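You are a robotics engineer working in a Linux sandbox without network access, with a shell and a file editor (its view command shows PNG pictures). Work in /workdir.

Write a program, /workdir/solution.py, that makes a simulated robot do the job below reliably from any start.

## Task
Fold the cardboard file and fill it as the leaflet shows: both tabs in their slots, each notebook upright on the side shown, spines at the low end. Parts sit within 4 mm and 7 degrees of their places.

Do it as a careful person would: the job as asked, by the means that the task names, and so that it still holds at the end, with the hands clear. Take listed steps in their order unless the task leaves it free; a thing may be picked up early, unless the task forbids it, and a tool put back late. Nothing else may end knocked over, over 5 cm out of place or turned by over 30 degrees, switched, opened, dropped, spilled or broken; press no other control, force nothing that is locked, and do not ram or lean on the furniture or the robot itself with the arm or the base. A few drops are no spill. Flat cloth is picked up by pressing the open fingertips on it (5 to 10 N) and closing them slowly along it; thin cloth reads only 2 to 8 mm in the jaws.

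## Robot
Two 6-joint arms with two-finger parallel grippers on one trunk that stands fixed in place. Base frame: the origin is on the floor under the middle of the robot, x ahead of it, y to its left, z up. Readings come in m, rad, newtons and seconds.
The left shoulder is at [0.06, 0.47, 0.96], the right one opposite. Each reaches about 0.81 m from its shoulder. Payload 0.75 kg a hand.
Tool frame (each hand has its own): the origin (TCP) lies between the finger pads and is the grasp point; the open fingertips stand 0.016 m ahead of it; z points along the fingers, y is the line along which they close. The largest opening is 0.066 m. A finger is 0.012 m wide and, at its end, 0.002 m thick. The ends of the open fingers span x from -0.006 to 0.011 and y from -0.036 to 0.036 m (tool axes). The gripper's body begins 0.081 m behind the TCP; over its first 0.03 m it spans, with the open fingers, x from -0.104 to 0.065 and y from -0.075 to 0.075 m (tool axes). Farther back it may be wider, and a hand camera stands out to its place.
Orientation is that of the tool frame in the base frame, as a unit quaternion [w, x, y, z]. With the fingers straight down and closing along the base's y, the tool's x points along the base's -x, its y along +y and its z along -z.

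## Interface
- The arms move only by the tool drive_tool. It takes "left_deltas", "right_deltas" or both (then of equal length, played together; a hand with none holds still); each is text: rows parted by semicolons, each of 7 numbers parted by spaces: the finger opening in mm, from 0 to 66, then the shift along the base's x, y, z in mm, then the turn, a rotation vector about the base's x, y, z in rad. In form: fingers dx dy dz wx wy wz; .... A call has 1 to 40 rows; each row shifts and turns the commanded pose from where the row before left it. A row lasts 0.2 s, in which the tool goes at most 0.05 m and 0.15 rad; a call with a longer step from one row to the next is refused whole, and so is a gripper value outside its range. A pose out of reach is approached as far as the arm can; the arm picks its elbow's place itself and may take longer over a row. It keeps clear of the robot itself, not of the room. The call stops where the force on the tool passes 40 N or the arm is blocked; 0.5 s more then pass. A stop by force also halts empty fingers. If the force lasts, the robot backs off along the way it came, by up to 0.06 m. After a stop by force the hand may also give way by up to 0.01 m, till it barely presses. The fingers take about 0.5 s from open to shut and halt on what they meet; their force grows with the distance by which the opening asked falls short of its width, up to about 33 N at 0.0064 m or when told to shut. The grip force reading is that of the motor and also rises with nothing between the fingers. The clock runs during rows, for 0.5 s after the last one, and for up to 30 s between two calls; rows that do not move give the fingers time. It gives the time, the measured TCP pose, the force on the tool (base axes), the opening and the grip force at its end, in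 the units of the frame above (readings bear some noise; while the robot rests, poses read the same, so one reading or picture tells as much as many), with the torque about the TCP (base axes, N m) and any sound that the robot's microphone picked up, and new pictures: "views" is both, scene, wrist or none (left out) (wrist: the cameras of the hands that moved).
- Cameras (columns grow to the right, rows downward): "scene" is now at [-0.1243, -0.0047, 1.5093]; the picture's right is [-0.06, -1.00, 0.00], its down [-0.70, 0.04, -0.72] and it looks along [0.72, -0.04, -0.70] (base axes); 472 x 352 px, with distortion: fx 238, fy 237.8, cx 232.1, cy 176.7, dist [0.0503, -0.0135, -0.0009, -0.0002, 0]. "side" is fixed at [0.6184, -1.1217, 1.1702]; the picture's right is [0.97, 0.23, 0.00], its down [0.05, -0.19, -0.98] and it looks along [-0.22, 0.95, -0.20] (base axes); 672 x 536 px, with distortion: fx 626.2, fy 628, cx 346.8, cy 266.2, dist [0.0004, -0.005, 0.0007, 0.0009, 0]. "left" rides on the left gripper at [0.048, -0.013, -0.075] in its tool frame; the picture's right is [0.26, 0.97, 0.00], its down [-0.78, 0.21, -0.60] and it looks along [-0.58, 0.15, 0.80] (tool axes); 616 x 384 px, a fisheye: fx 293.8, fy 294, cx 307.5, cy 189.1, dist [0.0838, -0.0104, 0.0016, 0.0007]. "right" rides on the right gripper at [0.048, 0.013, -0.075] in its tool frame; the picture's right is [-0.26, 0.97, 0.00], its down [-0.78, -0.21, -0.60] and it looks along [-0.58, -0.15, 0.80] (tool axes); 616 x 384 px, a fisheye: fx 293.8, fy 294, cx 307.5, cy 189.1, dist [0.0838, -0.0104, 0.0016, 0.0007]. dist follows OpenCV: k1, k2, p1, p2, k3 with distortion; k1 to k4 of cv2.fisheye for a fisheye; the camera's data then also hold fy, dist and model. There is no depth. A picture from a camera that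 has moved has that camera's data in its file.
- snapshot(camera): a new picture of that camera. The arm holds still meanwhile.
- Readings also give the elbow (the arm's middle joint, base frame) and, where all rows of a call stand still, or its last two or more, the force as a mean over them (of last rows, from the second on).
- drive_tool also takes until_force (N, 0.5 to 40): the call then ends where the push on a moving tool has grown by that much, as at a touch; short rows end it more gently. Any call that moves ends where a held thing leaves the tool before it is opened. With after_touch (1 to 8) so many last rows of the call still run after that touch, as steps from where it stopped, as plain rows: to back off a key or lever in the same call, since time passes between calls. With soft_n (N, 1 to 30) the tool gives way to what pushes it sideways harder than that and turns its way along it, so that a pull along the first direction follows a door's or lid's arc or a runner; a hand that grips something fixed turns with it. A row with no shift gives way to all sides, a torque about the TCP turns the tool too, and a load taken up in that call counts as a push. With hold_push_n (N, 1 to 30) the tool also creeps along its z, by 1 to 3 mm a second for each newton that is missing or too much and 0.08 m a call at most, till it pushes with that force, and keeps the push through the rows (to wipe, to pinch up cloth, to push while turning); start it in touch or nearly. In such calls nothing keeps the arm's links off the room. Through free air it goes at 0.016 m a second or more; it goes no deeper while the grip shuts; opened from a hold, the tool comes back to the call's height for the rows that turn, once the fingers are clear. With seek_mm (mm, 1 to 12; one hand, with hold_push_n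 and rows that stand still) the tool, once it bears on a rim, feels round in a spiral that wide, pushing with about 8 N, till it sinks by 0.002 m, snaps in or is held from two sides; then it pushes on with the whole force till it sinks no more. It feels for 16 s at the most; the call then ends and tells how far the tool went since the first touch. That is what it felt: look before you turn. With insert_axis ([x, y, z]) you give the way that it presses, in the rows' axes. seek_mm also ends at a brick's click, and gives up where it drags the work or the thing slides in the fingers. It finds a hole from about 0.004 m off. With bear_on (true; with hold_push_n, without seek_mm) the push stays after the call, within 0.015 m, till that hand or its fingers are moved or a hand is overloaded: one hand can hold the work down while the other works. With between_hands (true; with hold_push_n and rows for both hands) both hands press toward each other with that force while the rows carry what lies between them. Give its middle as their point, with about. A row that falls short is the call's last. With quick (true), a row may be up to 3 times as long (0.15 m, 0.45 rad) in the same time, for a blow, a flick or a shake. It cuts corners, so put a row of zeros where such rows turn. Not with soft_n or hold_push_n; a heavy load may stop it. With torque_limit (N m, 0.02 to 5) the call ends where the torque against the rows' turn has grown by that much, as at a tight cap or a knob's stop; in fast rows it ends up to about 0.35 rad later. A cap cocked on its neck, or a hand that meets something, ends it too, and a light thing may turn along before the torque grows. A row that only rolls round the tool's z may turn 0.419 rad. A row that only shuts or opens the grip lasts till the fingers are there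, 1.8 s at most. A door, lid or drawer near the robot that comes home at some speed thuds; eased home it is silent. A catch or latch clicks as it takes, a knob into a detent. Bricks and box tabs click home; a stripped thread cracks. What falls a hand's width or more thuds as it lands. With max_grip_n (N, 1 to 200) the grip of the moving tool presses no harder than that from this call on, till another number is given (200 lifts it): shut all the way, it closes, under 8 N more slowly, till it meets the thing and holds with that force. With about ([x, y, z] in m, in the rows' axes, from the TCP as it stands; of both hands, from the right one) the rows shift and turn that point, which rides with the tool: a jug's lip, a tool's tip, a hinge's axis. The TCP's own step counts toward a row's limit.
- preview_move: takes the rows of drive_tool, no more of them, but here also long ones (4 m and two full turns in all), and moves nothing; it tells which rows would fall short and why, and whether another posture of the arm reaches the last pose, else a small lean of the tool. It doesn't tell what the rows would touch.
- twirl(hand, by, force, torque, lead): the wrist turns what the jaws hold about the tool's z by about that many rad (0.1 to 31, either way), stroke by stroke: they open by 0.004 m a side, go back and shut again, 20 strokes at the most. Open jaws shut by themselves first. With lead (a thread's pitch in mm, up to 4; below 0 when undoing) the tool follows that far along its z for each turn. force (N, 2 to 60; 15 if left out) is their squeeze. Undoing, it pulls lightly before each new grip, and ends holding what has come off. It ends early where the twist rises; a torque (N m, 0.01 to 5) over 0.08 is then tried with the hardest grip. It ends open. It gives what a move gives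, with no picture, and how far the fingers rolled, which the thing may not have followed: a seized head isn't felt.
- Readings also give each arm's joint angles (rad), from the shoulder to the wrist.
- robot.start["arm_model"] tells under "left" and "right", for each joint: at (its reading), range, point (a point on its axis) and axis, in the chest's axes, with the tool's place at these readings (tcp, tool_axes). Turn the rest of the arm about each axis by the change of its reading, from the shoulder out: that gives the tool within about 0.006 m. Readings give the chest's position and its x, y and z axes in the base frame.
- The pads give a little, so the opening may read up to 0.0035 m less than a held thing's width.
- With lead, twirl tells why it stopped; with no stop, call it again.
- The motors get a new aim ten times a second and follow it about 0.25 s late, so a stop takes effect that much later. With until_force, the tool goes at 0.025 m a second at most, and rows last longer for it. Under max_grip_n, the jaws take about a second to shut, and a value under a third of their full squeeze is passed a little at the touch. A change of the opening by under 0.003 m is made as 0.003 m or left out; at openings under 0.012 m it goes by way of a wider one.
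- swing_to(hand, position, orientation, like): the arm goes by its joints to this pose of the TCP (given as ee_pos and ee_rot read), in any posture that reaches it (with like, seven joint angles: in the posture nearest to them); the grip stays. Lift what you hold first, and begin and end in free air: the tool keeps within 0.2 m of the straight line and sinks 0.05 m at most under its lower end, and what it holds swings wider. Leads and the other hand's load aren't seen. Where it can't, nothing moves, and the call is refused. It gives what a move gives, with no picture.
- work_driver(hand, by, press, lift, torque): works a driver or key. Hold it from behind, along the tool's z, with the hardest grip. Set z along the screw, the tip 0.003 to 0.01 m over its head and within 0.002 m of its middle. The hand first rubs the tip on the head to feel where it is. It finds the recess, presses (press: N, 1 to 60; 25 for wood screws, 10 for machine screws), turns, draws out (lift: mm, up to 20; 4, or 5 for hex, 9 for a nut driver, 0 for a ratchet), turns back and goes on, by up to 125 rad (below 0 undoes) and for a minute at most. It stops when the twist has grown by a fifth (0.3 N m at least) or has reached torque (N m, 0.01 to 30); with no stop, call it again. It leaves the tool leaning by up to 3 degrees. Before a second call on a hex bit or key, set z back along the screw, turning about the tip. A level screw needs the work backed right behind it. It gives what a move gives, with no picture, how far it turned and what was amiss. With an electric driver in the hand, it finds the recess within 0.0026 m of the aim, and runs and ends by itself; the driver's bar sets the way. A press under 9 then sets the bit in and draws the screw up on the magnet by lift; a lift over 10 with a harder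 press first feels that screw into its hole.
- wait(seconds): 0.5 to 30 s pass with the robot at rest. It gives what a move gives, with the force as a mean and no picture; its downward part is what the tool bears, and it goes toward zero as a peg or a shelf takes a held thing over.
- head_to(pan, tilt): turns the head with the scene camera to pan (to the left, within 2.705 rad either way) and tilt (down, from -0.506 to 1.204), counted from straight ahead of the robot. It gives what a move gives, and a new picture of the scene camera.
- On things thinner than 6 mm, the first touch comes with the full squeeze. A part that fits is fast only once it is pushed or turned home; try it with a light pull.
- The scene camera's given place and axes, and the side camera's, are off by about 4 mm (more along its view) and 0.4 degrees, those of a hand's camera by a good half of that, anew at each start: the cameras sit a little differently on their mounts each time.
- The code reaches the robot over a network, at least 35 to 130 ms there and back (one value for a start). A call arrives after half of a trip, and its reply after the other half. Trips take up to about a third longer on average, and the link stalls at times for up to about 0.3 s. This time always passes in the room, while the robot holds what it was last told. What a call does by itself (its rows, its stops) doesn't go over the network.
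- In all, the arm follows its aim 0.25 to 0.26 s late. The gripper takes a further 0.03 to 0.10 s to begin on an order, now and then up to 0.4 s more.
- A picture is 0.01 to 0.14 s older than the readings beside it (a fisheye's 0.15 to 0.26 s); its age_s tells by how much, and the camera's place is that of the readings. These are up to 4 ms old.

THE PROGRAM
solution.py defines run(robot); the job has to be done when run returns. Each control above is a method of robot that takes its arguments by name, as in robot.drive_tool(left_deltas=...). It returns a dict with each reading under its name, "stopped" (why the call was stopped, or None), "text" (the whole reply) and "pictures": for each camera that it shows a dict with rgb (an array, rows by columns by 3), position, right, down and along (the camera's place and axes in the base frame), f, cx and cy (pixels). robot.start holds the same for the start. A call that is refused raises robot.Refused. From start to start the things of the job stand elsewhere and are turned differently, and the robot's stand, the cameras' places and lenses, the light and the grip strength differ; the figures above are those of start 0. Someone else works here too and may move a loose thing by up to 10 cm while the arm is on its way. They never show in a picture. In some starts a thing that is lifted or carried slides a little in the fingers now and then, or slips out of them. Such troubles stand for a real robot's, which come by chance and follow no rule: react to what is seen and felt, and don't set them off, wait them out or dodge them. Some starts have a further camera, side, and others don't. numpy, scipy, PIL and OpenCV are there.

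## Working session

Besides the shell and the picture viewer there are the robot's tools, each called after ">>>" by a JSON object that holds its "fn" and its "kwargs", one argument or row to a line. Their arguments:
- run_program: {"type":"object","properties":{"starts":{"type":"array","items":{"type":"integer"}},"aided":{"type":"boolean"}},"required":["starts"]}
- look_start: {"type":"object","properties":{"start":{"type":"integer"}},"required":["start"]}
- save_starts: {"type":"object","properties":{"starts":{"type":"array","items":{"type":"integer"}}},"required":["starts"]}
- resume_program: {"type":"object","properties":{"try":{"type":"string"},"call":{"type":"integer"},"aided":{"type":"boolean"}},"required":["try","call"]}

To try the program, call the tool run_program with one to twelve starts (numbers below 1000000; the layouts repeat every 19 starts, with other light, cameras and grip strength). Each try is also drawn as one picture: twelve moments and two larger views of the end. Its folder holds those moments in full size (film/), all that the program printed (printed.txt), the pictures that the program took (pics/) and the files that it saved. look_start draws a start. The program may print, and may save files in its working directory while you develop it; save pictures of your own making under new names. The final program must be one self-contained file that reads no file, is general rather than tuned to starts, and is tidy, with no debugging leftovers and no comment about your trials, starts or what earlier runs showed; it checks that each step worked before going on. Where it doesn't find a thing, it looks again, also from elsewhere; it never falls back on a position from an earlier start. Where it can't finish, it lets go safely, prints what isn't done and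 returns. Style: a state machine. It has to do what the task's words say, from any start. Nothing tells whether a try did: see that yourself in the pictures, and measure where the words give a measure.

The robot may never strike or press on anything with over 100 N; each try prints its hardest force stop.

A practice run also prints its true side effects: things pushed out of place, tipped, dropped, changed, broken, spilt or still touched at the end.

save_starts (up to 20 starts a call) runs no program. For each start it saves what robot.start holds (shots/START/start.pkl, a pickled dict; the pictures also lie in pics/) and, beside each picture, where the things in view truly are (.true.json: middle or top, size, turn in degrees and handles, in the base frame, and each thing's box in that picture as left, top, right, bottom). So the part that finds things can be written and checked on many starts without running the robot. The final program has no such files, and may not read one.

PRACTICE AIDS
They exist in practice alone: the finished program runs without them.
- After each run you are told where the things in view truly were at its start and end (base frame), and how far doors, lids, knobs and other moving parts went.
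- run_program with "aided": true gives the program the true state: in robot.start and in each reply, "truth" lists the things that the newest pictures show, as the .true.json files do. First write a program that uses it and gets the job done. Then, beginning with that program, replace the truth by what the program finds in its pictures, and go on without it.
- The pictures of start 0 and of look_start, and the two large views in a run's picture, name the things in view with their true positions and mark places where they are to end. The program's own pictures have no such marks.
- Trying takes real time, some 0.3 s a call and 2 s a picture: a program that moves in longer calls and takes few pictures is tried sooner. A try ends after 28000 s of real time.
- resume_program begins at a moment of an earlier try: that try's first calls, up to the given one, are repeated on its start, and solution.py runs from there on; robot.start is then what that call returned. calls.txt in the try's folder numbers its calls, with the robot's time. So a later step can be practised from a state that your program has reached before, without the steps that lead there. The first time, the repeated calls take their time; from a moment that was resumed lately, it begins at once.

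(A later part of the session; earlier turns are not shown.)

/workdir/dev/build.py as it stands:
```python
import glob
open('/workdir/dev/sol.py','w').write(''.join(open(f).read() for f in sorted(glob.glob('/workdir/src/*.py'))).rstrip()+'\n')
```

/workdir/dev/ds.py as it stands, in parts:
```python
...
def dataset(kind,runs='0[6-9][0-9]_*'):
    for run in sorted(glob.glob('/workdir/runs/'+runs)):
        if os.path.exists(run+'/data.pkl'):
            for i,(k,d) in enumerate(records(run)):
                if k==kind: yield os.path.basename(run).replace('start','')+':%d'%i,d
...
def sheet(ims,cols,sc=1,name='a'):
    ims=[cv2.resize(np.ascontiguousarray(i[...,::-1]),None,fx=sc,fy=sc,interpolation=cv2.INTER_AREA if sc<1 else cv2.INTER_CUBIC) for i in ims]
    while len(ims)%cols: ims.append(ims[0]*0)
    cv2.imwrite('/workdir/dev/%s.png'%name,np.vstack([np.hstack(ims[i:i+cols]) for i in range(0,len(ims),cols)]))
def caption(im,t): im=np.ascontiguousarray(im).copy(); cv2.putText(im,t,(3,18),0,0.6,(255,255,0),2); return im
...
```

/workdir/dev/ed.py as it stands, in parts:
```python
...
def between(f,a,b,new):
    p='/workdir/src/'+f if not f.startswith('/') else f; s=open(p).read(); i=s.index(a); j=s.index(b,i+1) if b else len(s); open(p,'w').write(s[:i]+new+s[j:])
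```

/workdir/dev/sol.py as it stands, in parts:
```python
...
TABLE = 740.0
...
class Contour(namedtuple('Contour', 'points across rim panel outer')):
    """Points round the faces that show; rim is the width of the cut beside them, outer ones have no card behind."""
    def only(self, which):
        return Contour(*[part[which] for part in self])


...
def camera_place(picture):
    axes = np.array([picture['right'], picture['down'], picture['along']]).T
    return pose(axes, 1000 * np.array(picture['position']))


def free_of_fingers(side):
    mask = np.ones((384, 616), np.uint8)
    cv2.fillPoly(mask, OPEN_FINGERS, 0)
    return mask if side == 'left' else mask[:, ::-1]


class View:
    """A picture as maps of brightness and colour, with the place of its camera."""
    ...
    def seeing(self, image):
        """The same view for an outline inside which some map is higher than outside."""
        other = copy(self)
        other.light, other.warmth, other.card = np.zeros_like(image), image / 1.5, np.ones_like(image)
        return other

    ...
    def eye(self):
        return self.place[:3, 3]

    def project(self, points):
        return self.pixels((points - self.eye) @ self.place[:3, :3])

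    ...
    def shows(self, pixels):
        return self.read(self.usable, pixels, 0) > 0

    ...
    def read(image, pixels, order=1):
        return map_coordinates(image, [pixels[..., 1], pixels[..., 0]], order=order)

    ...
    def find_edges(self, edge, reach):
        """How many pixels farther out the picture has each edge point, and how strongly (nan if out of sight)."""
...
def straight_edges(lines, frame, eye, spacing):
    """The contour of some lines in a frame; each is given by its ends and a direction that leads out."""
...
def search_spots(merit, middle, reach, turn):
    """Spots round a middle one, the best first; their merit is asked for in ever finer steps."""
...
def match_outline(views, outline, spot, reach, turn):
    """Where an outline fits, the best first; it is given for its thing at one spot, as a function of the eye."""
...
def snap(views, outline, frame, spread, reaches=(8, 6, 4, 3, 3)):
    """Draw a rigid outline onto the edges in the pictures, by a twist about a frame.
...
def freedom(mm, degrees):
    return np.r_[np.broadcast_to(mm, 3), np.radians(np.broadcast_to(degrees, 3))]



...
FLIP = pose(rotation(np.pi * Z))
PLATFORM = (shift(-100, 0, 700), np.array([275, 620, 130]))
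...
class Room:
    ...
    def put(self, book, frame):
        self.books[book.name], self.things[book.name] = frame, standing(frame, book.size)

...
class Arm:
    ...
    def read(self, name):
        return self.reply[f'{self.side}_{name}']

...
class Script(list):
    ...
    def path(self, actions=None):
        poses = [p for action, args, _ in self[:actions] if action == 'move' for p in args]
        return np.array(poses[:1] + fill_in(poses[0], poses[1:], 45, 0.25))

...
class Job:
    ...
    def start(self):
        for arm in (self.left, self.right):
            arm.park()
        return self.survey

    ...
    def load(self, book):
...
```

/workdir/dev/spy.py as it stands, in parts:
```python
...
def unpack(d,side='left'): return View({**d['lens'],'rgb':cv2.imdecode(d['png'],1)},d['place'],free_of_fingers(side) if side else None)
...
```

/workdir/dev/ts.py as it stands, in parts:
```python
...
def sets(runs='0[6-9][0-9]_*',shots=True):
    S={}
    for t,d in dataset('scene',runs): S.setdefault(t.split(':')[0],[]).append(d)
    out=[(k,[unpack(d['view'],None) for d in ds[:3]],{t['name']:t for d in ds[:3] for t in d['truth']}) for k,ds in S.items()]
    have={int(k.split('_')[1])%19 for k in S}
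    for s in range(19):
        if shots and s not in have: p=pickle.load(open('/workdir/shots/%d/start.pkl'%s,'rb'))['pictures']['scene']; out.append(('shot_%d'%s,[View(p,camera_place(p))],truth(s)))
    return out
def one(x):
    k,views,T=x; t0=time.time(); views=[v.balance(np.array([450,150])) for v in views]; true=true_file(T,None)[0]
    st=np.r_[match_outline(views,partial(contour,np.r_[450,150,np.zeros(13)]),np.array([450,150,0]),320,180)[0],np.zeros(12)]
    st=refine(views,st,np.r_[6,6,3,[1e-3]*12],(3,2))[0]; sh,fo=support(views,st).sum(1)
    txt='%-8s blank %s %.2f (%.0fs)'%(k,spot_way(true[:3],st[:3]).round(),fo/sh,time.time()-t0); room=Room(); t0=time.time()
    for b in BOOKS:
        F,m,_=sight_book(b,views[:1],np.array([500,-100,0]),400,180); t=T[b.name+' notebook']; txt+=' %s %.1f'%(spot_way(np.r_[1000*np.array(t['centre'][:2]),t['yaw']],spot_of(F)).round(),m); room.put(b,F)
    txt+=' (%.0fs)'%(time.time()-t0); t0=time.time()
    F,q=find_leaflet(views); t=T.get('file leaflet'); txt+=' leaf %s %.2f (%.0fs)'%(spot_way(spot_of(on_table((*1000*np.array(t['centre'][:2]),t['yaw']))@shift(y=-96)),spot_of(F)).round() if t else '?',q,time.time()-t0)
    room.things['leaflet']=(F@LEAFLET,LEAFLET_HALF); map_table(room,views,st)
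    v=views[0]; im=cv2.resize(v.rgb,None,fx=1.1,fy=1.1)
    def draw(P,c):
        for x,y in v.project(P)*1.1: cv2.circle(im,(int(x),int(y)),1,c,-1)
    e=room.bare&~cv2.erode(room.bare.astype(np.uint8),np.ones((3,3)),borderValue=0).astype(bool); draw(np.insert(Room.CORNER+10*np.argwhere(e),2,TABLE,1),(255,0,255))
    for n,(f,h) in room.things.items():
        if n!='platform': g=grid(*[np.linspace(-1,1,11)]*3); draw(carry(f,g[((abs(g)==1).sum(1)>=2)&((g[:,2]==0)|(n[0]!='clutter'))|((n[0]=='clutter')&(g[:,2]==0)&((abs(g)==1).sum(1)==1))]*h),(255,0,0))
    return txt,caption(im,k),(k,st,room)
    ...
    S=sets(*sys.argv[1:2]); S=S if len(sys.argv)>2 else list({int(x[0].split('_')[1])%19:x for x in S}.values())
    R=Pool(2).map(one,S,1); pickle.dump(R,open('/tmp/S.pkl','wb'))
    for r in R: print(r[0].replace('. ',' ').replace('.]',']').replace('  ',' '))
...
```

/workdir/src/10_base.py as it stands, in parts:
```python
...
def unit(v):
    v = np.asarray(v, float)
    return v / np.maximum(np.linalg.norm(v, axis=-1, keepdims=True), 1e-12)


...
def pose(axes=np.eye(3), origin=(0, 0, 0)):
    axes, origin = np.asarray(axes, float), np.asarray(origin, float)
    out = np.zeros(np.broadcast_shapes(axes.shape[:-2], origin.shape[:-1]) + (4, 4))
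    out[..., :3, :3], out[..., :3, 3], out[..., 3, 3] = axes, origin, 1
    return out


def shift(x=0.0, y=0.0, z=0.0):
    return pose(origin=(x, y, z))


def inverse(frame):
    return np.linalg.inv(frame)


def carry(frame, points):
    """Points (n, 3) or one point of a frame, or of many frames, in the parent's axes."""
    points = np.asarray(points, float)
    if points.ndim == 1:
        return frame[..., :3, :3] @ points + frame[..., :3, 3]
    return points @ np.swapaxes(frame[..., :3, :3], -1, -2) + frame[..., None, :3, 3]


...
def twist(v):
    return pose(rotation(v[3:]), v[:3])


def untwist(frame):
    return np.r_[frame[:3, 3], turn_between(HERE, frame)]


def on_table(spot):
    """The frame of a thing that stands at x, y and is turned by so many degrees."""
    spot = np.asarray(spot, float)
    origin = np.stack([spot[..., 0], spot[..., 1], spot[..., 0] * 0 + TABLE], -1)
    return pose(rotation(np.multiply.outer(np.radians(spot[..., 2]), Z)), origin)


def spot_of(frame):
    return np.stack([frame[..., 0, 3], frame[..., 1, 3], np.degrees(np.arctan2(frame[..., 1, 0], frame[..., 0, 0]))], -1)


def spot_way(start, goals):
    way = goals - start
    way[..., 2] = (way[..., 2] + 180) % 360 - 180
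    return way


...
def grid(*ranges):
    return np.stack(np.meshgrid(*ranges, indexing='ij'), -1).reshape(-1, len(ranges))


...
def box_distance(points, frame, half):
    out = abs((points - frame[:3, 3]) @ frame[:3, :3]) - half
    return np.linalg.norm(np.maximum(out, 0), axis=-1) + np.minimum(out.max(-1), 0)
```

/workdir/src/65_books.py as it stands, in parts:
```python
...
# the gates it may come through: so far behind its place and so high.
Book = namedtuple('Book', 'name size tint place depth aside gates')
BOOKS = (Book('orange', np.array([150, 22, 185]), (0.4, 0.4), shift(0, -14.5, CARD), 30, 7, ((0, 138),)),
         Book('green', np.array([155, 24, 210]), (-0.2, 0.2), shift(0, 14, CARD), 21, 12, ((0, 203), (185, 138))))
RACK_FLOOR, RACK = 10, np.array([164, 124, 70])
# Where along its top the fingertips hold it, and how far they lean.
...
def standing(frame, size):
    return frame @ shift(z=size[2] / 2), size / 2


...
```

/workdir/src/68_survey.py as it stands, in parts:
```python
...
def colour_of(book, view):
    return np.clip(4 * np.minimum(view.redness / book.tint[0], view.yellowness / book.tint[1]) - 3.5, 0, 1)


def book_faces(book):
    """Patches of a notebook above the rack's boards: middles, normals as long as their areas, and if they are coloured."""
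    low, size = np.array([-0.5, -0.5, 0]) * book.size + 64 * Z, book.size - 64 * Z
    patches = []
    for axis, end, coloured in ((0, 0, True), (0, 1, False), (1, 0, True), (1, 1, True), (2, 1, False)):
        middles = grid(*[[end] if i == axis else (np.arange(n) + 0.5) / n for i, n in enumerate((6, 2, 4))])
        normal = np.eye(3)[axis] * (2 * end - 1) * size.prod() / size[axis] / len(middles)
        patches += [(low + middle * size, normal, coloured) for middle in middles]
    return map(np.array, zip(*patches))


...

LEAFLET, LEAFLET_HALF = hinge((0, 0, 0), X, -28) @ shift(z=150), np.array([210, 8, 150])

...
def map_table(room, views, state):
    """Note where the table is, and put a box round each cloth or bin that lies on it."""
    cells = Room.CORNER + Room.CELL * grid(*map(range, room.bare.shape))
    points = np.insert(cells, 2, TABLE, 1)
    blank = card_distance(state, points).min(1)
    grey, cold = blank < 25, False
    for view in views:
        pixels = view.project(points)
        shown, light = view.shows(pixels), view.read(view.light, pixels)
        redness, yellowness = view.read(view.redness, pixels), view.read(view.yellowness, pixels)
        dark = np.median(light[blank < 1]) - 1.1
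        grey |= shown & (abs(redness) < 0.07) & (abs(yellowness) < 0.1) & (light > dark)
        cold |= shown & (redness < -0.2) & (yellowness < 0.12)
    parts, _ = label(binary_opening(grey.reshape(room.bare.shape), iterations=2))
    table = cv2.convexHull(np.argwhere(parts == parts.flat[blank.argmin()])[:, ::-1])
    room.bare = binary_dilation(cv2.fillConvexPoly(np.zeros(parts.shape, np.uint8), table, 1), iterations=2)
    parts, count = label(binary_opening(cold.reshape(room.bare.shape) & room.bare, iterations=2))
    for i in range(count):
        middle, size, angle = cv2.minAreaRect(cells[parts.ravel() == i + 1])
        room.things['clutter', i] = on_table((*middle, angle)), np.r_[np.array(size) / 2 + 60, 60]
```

View /workdir/dev/a.png

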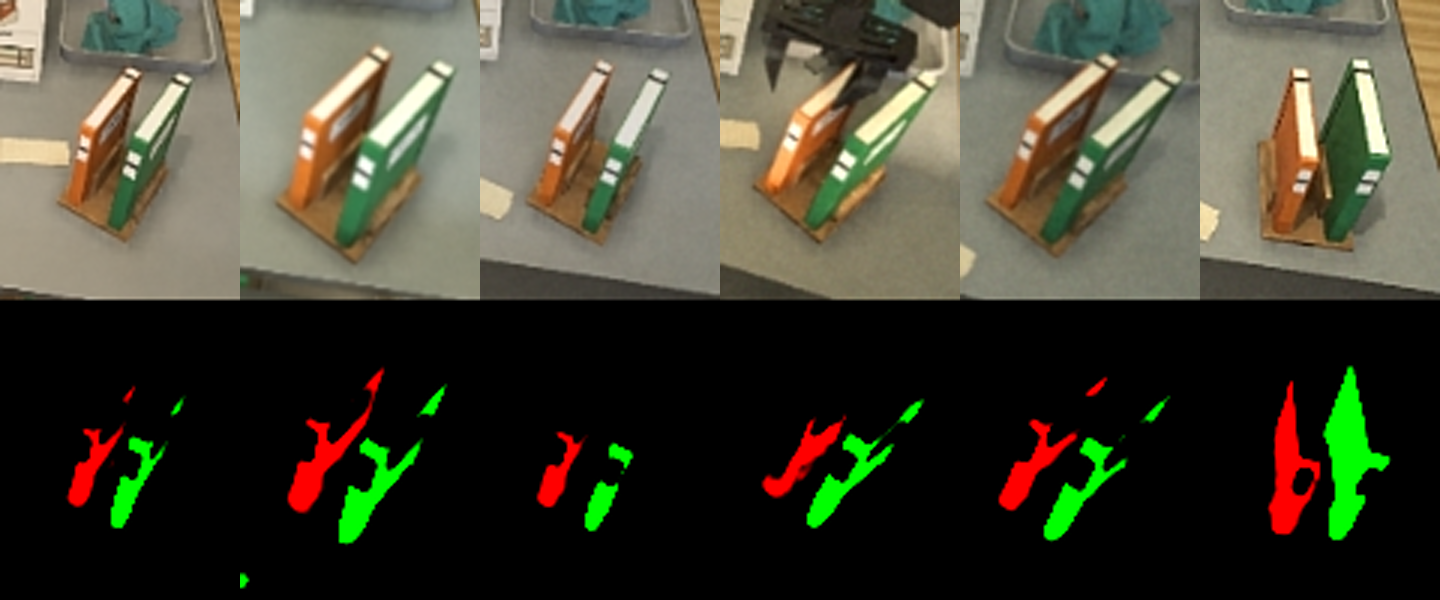

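```bash
cd /workdir; python3 - <<'E'
import sys; sys.path.insert(0,'/workdir/dev')
from ts import *
R={int(r[2][0].split('_')[1])%19:r[2] for r in pickle.load(open('/tmp/S.pkl','rb'))}; ims=[]
S={x[0]:x for x in sets()}
for s in range(19):
    k,st,room=R[s]; F=room.things['leaflet'][0]; views=list(S[k][1])
    P=pickle.load(open('/workdir/shots/%d/start.pkl'%s,'rb'))['pictures']
    if 'side' in P: pass
    for t,d in dataset('file',k.replace('_','_start')): views+=[unpack(p,d['side']) for p in d['views']]
    views+=[View(P[c],camera_place(P[c]),free_of_fingers(c)) for c in('left','right')]
    G=carry(F,grid(np.arange(-215,215,1.5),[-8],np.arange(60,-160,-1.5))); n=len(np.arange(-215,215,1.5))
    def q(v):
        c=carry(F,np.array([(140,0,20),(-140,0,-110),(140,0,-110),(0,0,0)])); p=v.project(c)
        return v.shows(p).all()*abs(np.cross(np.r_[p[0]-p[2],0],np.r_[p[1]-p[2],0])[2])*(v.read(v.light,v.project(G[::50])).min()>3.2 or .3)
    v=max(views,key=q); p=v.project(G)
    ims.append(caption(np.stack([View.read(v.rgb[...,c].astype(float),p,3) for c in range(3)],-1).reshape(n,-1,3).transpose(1,0,2).clip(0,255).astype(np.uint8),str(s)))
sheet(ims,5,1.1)
E
```

```text
(no output)
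```

View /workdir/dev/a.png

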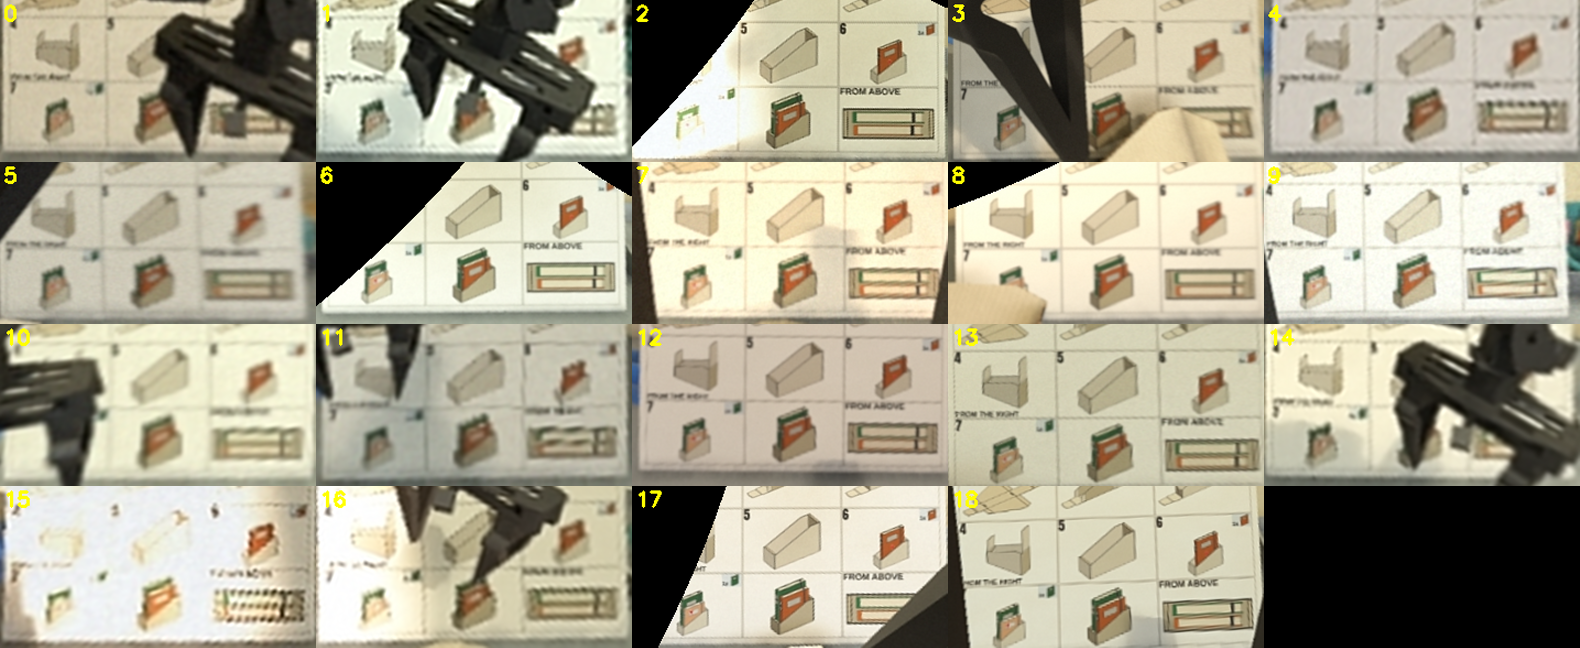

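```bash
cd /workdir; python3 - <<'E'
import sys; sys.path.insert(0,'/workdir/dev'); from ed import *
sub('65_books.py',"'name size tint place depth aside gates'","'name size tint slot place depth aside gates'")
sub('65_books.py',"(0.4, 0.4), ","(0.4, 0.4), shift(0, 36, 10), ")
sub('65_books.py',"(-0.2, 0.2), ","(-0.2, 0.2), shift(0, -36, 10), ")
sub('65_books.py',"RACK_FLOOR, RACK = 10, np.array([164, 124, 70])","RACK = np.array([164, 124, 70])")
between('68_survey.py','def book_faces','LEAFLET, LEAFLET_HALF','''def book_patches(book):
    """Coloured patches of a notebook in the rack: their middles, and normals as long as their areas."""
    x, y, z = book.size * (0.5, 0.5, 1)
    faces = [(grid([-x], (-y / 2, y / 2), np.arange(8, 100, 17)), -17 * y * X)]
    faces += [(grid(np.linspace(-x, x, 13)[1::2], [s * y], np.linspace(64, z, 9)[1::2]), s * x * (z - 64) / 12 * Y) for s in (-1, 1)]
    middles = np.vstack([points for points, _ in faces])
    return carry(book.slot, middles), np.vstack([np.broadcast_to(normal, points.shape) for points, normal in faces])


def book_outline(book, frame, others, eye):
    """The dark border of the pages on top, and the upright edges where the colour ends, unless other boxes hide them."""
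    x, y, z = book.size * (0.5, 0.5, 1)
    pages = np.array([(7 - x, 2 - y, z - 1), (x - 27.5, 2 - y, z - 1), (x - 27.5, y - 2, z - 1), (7 - x, y - 2, z - 1)])
    lines = [(a, b, 2 * pages.mean(0) - a - b) for a, b in zip(pages, np.roll(pages, 1, 0))]
    lines.append((pages[1] + 7 * X, pages[2] + 7 * X, X))
    seen_from = carry(inverse(frame), eye)
    for s in (-1, 1):
        cover, spine = s * seen_from[1] > y, seen_from[0] < -x
        if cover != spine:
            lines.append(((-x, s * y, 70), (-x, s * y, z), -X if cover else s * Y))
        if s * seen_from[1] > y + 40:
            lines.append(((x, s * y, 125), (x, s * y, z), X))
    edge = straight_edges(lines, frame, eye, 3)
    rays = edge.points[:, None] + unit(eye - edge.points)[:, None] * np.arange(5, 200, 5)[:, None]
    return edge.only(np.all([box_distance(rays, *box).min(1) > 2 for box in others] + [edge.outer], 0))


def book_view(view):
    return view.seeing(-0.4 * view.blue)


def sight_rack(books, view, spot, reach, turn):
    """Where the rack stands, by the notebooks in it; and how much of their colour bears out that spot and the one given."""
    def merit(spots, _=None):
        frames, total, whole = on_table(spots), 0, 0
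        for (middles, normals), own in zip(map(book_patches, books), colours):
            points = carry(frames, middles)
            areas = np.maximum((carry(pose(frames[:, :3, :3]), normals) * unit(view.eye - points)).sum(-1), 0)
            own, any_colour = (view.read(image, view.project(points)) for image in (own, sum(colours)))
            total += (areas * (own - 0.3 * (1 - any_colour))).sum(1)
        return total / 1000

    def outline(eye):
        frames = [rough @ book.slot for book in books]
        boxes = [standing(frame, book.size) for frame, book in zip(frames, books)]
        edges = [book_outline(book, frames[i], boxes[:i] + boxes[i + 1:], eye) for i, book in enumerate(books)]
        return Contour(*map(np.concatenate, zip(*edges)))

    colours = [colour_of(book, view) for book in books]
    rough = on_table(search_spots(merit, spot, reach, turn)[0])
    best = match_outline([book_view(view)], outline, spot_of(rough), 24, 12)[0]
    return best, *merit(np.array([best, spot]))


def fit_book(views, book, frame, others, reach, turn):
    """A notebook's frame, found near the one given, and the share of its outline that the pictures bear out."""
    views, spot = list(map(book_view, views)), spot_of(frame)
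    best = match_outline(views, partial(book_outline, book, frame, others), spot, reach, turn)[0]
    top = on_table(best) @ inverse(on_table(spot)) @ frame @ shift(z=book.size[2])
    outline = partial(book_outline, book, top @ shift(z=-book.size[2]), others)
    top, _, share = snap(views, outline, top, freedom(6, 4))
    return top @ shift(z=-book.size[2]), share


''')
sub('68_survey.py','''        shown, light = view.shows(pixels), view.read(view.light, pixels)
''','''        at_platform = view.eye + (points - view.eye) * (view.eye[2] - TABLE - 90) / (view.eye[2] - TABLE)
        shown = view.shows(pixels) & (box_distance(at_platform, *PLATFORM) > 10)
        light = view.read(view.light, pixels)
''')
sub('68_survey.py',"frames, total, whole = on_table(spots), 0, 0","frames, total = on_table(spots), 0")
between('/workdir/dev/ts.py',"    for b in BOOKS:\n        F,m","    txt+=' (%.0fs)'%(time.time()-t0); t0","""    sp,m,_=sight_rack(BOOKS,views[0],np.array([550,-100,0]),320,180); t=T['green notebook']; txt+=' rack %s %.1f'%(spot_way(spot_of(on_table(np.r_[1000*np.array(t['centre'][:2]),t['yaw']])@shift(y=36)),sp).round(),m)
    for b in BOOKS: room.put(b,on_table(sp)@b.slot)
    room.things['rack']=standing(on_table(sp),RACK)
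""")
sub('/workdir/dev/ts.py',"st=np.r_[match_outline(views,","st=np.r_[match_outline(views[:1],")
E
python3 dev/build.py; python3 dev/ts.py; cat > dev/tb.py <<'E'
from ds import *
def tb(T,b): t=T[b.name+' notebook']; return on_table((*1000*np.array(t['centre'][:2]),t['yaw']))@shift(z=1000*t['centre'][2]-b.size[2]/2-TABLE)
if __name__=='__main__':
  rng=np.random.default_rng(0)
  for t,d in dataset('books'):
    views=[unpack(p,'right') for p in d['views']]; txt=t
    for b in BOOKS:
        if b.name in d['loaded']: continue
        T=tb(d['truth'],b); others=[standing(tb(d['truth'],o),o.size) for o in BOOKS if o is not b]; G=T@twist(np.r_[rng.uniform(-18,18,2),0,0,0,rng.uniform(-.12,.12)]); t0=time.time()
        F,q=fit_book(views,b,G,others,32,12); q2=fit_book(views,b,G@FLIP,others,32,12)[1]; D=untwist(inverse(T@shift(z=b.size[2]))@F@shift(z=b.size[2]))
        txt+=' | %s %s %.2f (flip %.2f)'%(D[:3],np.degrees(D[3:]),q,q2)
    print(txt,'%.1fs'%(time.time()-t0))
E
python3 dev/tb.py
```

```text
072_12  blank [3 5 0] 0.97 (8s) rack [5 4 0] 10.6 (8s) leaf ? 1.00 (8s)
081_17  blank [ 5 3 -0] 1.00 (8s) rack [ 3 -1 0] 3.8 (8s) leaf ? 0.99 (8s)
072_5  blank [-2 -6 -0] 1.00 (7s) rack [-4 -5 -1] 13.9 (8s) leaf ? 1.00 (8s)
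072_9  blank [ 7 -5 -0] 1.00 (8s) rack [26 1 -7] 8.0 (8s) leaf [15 -2 -1] 0.99 (8s)
072_3  blank [2 1 0] 1.00 (7s) rack [ 1 -1 0] 16.0 (8s) leaf [10 5 -1] 1.00 (8s)
080_13  blank [22 5 0] 1.00 (7s) rack [41 7 -6] 11.7 (8s) leaf [31 13 -1] 0.93 (8s)
077_6  blank [-4 -2 0] 1.00 (8s) rack [-4 2 0] 4.2 (8s) leaf ? 1.00 (8s)
081_8  blank [ 3 10 0] 0.81 (7s) rack [ 1 16 -4] 20.6 (7s) leaf [ 8 12 -0] 0.99 (8s)
081_2  blank [ 8 2 -0] 0.89 (7s) rack [ 6 -2 0] 16.2 (8s) leaf ? 0.86 (8s)
081_4  blank [2 8 0] 1.00 (8s) rack [ 2 7 -0] 2.3 (8s) leaf ? 0.99 (8s)
shot_0  blank [-1 -3 0] 1.00 (7s) rack [ 1 -0 0] 20.9 (8s) leaf [ 1 -1 1] 0.64 (3s)
shot_1  blank [-5 6 -0] 1.00 (7s) rack [-27 -1  4] 7.6 (8s) leaf [-0 7 0] 0.80 (3s)
shot_7  blank [ 9 12 -0] 1.00 (7s) rack [5 6 0] 3.4 (8s) leaf [15 10 1] 0.88 (3s)
shot_10 blank [-1 9 0] 1.00 (7s) rack [-1 8 0] 15.3 (8s) leaf ? 0.96 (3s)
shot_11 blank [-8 5 0] 0.96 (8s) rack [-7 7 2] 3.5 (8s) leaf [-6 7 -1] 0.92 (3s)
shot_14 blank [-0 2 0] 1.00 (7s) rack [-1 3 -1] 18.4 (7s) leaf [5 4 1] 0.75 (3s)
shot_15 blank [ 4 18 -0] 1.00 (7s) rack [ 3 12 -1] 11.2 (7s) leaf [11 19 -1] 0.93 (3s)
shot_16 blank [ 6 -1 0] 0.93 (7s) rack [13 1 -2] 21.4 (8s) leaf [11 5 -0] 0.88 (3s)
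shot_18 blank [ 1 6 -0] 1.00 (7s) rack [-0 8 -0] 12.3 (8s) leaf [6 8 0] 0.84 (3s)
077_17:50 | [ 0.7  0.4 -3.8] [4.8 1.  0.7] 0.97 (flip 0.86) | [ 2.   1.4 -4.2] [1.6 0.8 1.1] 0.99 (flip 0.89) 2.4s
077_17:51 | [ 3.3  0.9 -4.6] [-0.4  0.2  0.5] 0.83 (flip 0.80) 2.2s
077_2:56 | [ 1.6 -1.  -2.2] [ 2.9 -0.6  0.2] 0.82 (flip 0.85) | [-0.1 -1.7 -2.1] [-0.4 -0.2  0.2] 0.78 (flip 0.79) 2.2s
077_2:57 | [-0.2 -2.4 -2.3] [-0.7  0.1  0.1] 0.99 (flip 0.88) 2.4s
077_6:54 | [ 0.9 -3.5 -1.8] [ 0.6 -0.5 -0.4] 0.96 (flip 0.94) | [ 0.5 -2.8 -1.9] [-0.2 -0.3 -0.9] 0.91 (flip 0.83) 2.4s
077_6:55 | [ 0.2 -2.  -2.4] [1.  0.1 0.1] 0.96 (flip 0.86) 2.4s
080_13:60 | [-0.4 -1.4 -2.4] [-0.3 -1.4 -0.3] 0.85 (flip 0.85) | [-1.2 -1.1 -1.9] [-0.5 -0.7 -0.3] 0.90 (flip 0.82) 2.3s
080_13:61 | [-1.1 -1.2 -2. ] [ 0.4 -0.8 -0.1] 0.81 (flip 0.80) 2.4s
080_17:64 | [ 1.  -3.5 -2.3] [ 0.4 -0.4 -0.6] 0.98 (flip 0.85) | [ 2.   1.5 -5.8] [1.2 0.  0.3] 0.96 (flip 0.87) 2.6s
080_17:65 | [ 1.7 -0.1 -4.8] [-1.  -1.6 -1.1] 0.84 (flip 0.86) 2.4s
081_8:56 | [ 1.1 -1.1 -1.7] [-1.6 -2.2  0.8] 0.76 (flip 0.81) | [ 1.  -4.7 -3.6] [-0.2 -0.9  0.5] 0.95 (flip 0.85) 2.2s
081_8:57 | [ 2.7  0.1 -0.5] [ 0.1  0.9 -1.2] 0.77 (flip 0.83) 2.4s
```

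```bash
cd /workdir; python3 - <<'E'
import sys; sys.path.insert(0,'/workdir/dev'); from ed import *
between('68_survey.py',"    pages = np.array([(7 - x","    for s in (-1, 1):\n        cover","""    seen_from = carry(inverse(frame), eye)
    lines = [((at, 2 - y, z), (at, y - 2, z), out) for at, out in ((x - 27.5, -X), (x - 20.5, X))]
    for a, b, out in (((7 - x, 2 - y), (7 - x, y - 2), X), ((7 - x, 2 - y), (x - 27.5, 2 - y), Y), ((7 - x, y - 2), (x - 27.5, y - 2), -Y)):
        height = z - 3 * (out[:2] @ (seen_from[:2] - a) > 0)
        lines.append(((*a, height), (*b, height), out))
""")
sub('68_survey.py','''"""The dark border of the pages on top, and the upright edges where the colour ends, unless other boxes hide them."""''','''"""The elastic and the dark border of the sunken pages on top, and the upright edges where the colour ends."""''')
sub('/workdir/dev/tb.py',"        txt+=' |","""        for v in views:
            e=book_outline(b,F,others,v.eye); m,p=book_view(v).find_edges(e,3); P=v.project(e.points); c=np.clip(np.median(P,0).astype(int)-110,0,(396,164)); im=cv2.resize(v.rgb[c[1]:c[1]+220,c[0]:c[0]+220],None,fx=1.7,fy=1.7,interpolation=cv2.INTER_CUBIC)
            for (x,y),g in zip((P-c+.5)*1.7-.5,(p>.25)&(abs(m)<1.3)): cv2.circle(im,(int(round(x)),int(round(y))),1,(0,0,255) if g else (255,0,255),-1)
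            if q<0.86: ims.append(caption(im,t))
        txt+=' |""")
sub('/workdir/dev/tb.py',"  rng=","  ims=[]; rng=")
sub('/workdir/dev/tb.py',"; q2=fit_book(views,b,G@FLIP,others,32,12)[1]","; q2=0")
open('/workdir/dev/tb.py','a').write("  sheet(ims[:8],4)\n")
E
python3 dev/build.py; python3 dev/tb.py | sed 's/(flip 0.00)//g'
```

```text
077_17:50 | [ 0.7 -0.7 -2.3] [9.2 1.9 1.6] 0.93  | [ 1.6 -1.  -0.9] [3.4 0.9 0.9] 0.89  1.4s
077_17:51 | [ 1.8  1.  -3.1] [ 0.1 -0.5  1.2] 0.73  1.1s
077_2:56 | [ 0.2 -1.  -1.8] [ 3.2 -1.7 -0. ] 0.79  | [-0.4 -1.5 -1.4] [-1.2 -0.6  0.3] 0.77  1.3s
077_2:57 | [-0.  -0.7  0.8] [-2.2  0.4  0.1] 0.97  1.2s
077_6:54 | [-0.1 -3.6 -0.6] [ 0.9 -0.7 -0.2] 0.98  | [ 0.3 -2.9 -1.6] [-0.2 -0.3 -1.2] 0.89  1.3s
077_6:55 | [ 0.1 -3.1 -1.2] [3.1 0.4 0. ] 0.98  1.2s
080_13:60 | [-2.3 -1.5 -0.8] [ 0.6 -1.1 -0.2] 0.86  | [-1.5 -1.2 -1.9] [-0.9 -1.1 -0.5] 0.87  1.2s
080_13:61 | [-1.9 -1.  -1.8] [ 0.3 -1.   0.1] 0.80  1.2s
080_17:64 | [ 1.  -0.5 -3.9] [ 9.1 -1.3 -1.2] 0.95  | [ 1.7 -2.5 -1.7] [ 7.  -0.2  0. ] 0.82  1.2s
080_17:65 | [ 1.6 -0.4 -4.8] [1.5 0.1 0.2] 0.73  1.2s
081_8:56 | [ 0.5 -1.4 -2. ] [-10.1  -3.4   1.3] 0.89  | [-0.1 -3.5 -2.3] [-6.3 -2.8  2.4] 0.96  1.1s
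081_8:57 | [-0.6  0.7  0.6] [-3.4 -1.   0.3] 0.77  1.1s
```

View /workdir/dev/a.png

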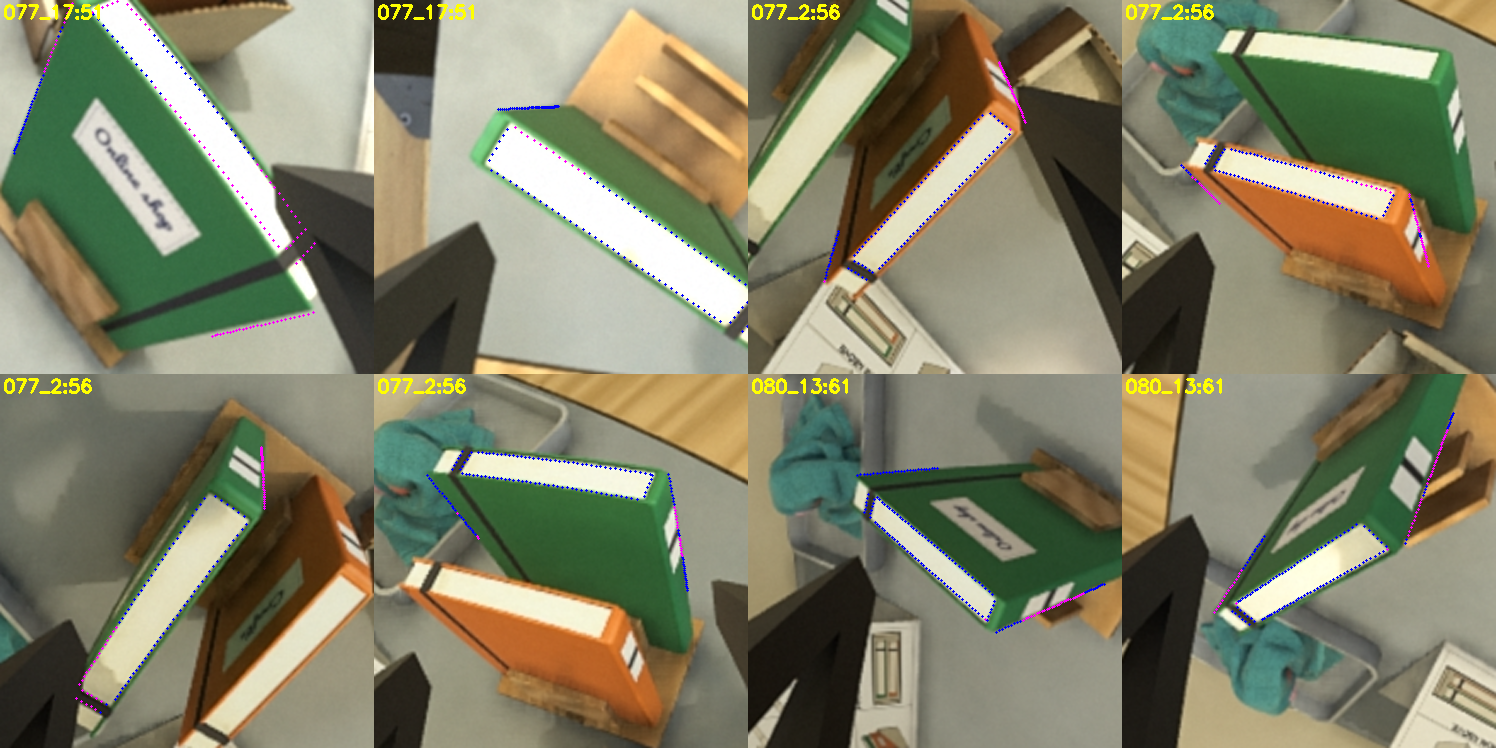

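```bash
cd /workdir; python3 - <<'E'
import sys; sys.path.insert(0,'/workdir/dev'); from ed import *
between('68_survey.py','def book_outline',"    edge = straight_edges(lines, frame, eye, 3)",'''def book_outline(book, frame, others, eye):
    """The dark border of the pages on top, the elastic, and the upright edges of a cover, unless other boxes hide them."""
    x, y, z = book.size * (0.5, 0.5, 1) - 2 * Z
    pages = np.array([(7 - x, 2 - y, z), (x - 27.5, 2 - y, z), (x - 27.5, y - 2, z), (7 - x, y - 2, z)])
    lines = [(a, b, 2 * pages.mean(0) - a - b) for a, b in zip(pages, np.roll(pages, 1, 0))]
    lines.append((pages[1] + 7 * X, pages[2] + 7 * X, X))
    seen_from = carry(inverse(frame), eye)
    if abs(seen_from[1]) > y + 40:
        cover = np.copysign(y, seen_from[1])
        lines.append(((x, cover, 125), (x, cover, z), X))
        if seen_from[0] > -x:
            lines.append(((-x, cover, 70), (-x, cover, z), -X))
''')
sub('68_survey.py',"snap(views, outline, top, freedom(6, 4))","snap(views, outline, top, freedom(6, (0.7, 4, 4)))")
E
python3 dev/build.py; python3 dev/tb.py | sed 's/(flip 0.00)//g';  python3 dev/ts.py | awk '{print $1,$6,$7,$8,$9,$10,$11,$12}' | paste - - 
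```

```text
077_17:50 | [ 0.8  0.5 -2.7] [ 1.3 -0.1 -0.4] 0.90  | [ 2.   2.  -3.8] [1.1 0.7 1. ] 0.99  1.3s
077_17:51 | [-0.2  0.9 -3.5] [ 1.2 -0.3  0.3] 0.88  1.0s
077_2:56 | [ 0.6 -0.9 -1. ] [ 0.8 -0.8  0.6] 0.99  | [-0.2 -1.7 -1.1] [-0.1 -0.2  0.2] 0.98  0.8s
077_2:57 | [-0.2 -2.6 -1.5] [-0.5  0.   0.2] 0.97  1.2s
077_6:54 | [ 1.  -3.5 -0.8] [-0.  -0.4 -0.3] 0.98  | [ 0.5 -2.8 -0.9] [-0.2 -0.3 -0.8] 0.91  1.2s
077_6:55 | [ 0.1 -1.9 -1.7] [ 0.7 -0.   0. ] 0.96  1.2s
080_13:60 | [-0.5 -1.4 -1.4] [-0.1 -1.3 -0.3] 1.00  | [-1.9 -1.1 -0.8] [-0.4 -0.3 -0.4] 0.97  0.8s
080_13:61 | [-1.7 -1.4 -0.7] [ 0.6 -0.6 -0.1] 0.99  0.9s
080_17:64 | [ 0.9 -3.7 -1.1] [ 0.1 -0.5 -0.7] 0.99  | [ 1.7  1.8 -5. ] [0.9 0.  0.2] 0.96  1.1s
080_17:65 | [ 1.5  1.  -5.2] [ 0.3 -0.  -0. ] 0.94  1.0s
081_8:56 | [-0.4 -0.2  0.7] [-0.5 -1.3  0.2] 0.91  | [-0.4 -3.7 -1.9] [ 0.1 -0.9  0.3] 0.94  0.9s
081_8:57 | [-0.5  0.4  1.1] [-0.   0.1 -0.6] 0.98  0.9s
072_12 0.97 (6s) rack [ 7 4 -0]	081_17 -0] 1.00 (5s) rack [ 5 -1
072_5 1.00 (6s) rack [-4 -5 -0] 14.0	072_9 -0] 1.00 (6s) rack [ 4 -9
072_3 1.00 (7s) rack [ 3 -1 -0]	080_13 1.00 (7s) rack [27 -1 0] 15.5
077_6 1.00 (8s) rack [-4 2 0] 4.2	081_8 0] 0.81 (7s) rack [-1 12 -1]
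081_2 -0] 0.89 (7s) rack [ 8 -2	081_4 1.00 (7s) rack [2 7 0] 2.3
shot_0 1.00 (7s) rack [ 3 -0 0]	shot_1 1.00 (7s) rack [-7 5 -1] 9.1
shot_7 -0] 1.00 (7s) rack [9 4 0]	shot_10 1.00 (7s) rack [1 8 0] 15.7
shot_11 0.96 (7s) rack [-7 7 1] 3.6	shot_14 1.00 (8s) rack [-1 1 0] 18.7
shot_15 -0] 1.00 (6s) rack [ 5 12	shot_16 0] 0.93 (6s) rack [15 -1 -0]
shot_18 -0] 1.00 (6s) rack [-0 6 -0]	Traceback (most recent call last):
  File "/workdir/dev/tb.py", line 17, in <module>
    sheet(ims[:8],4)
    ~~~~~^^^^^^^^^^^
  File "/workdir/dev/ds.py", line 13, in sheet
    cv2.imwrite('/workdir/dev/%s.png'%name,np.vstack([np.hstack(ims[i:i+cols]) for i in range(0,len(ims),cols)]))
                                           ~~~~~~~~~^^^^^^^^^^^^^^^^^^^^^^^^^^^^^^^^^^^^^^^^^^^^^^^^^^^^^^^^^^^^
    return _nx.concatenate(arrs, 0, dtype=dtype, casting=casting)
           ~~~~~~~~~~~~~~~^^^^^^^^^^^^^^^^^^^^^^^^^^^^^^^^^^^^^^^
ValueError: need at least one array to concatenate
```

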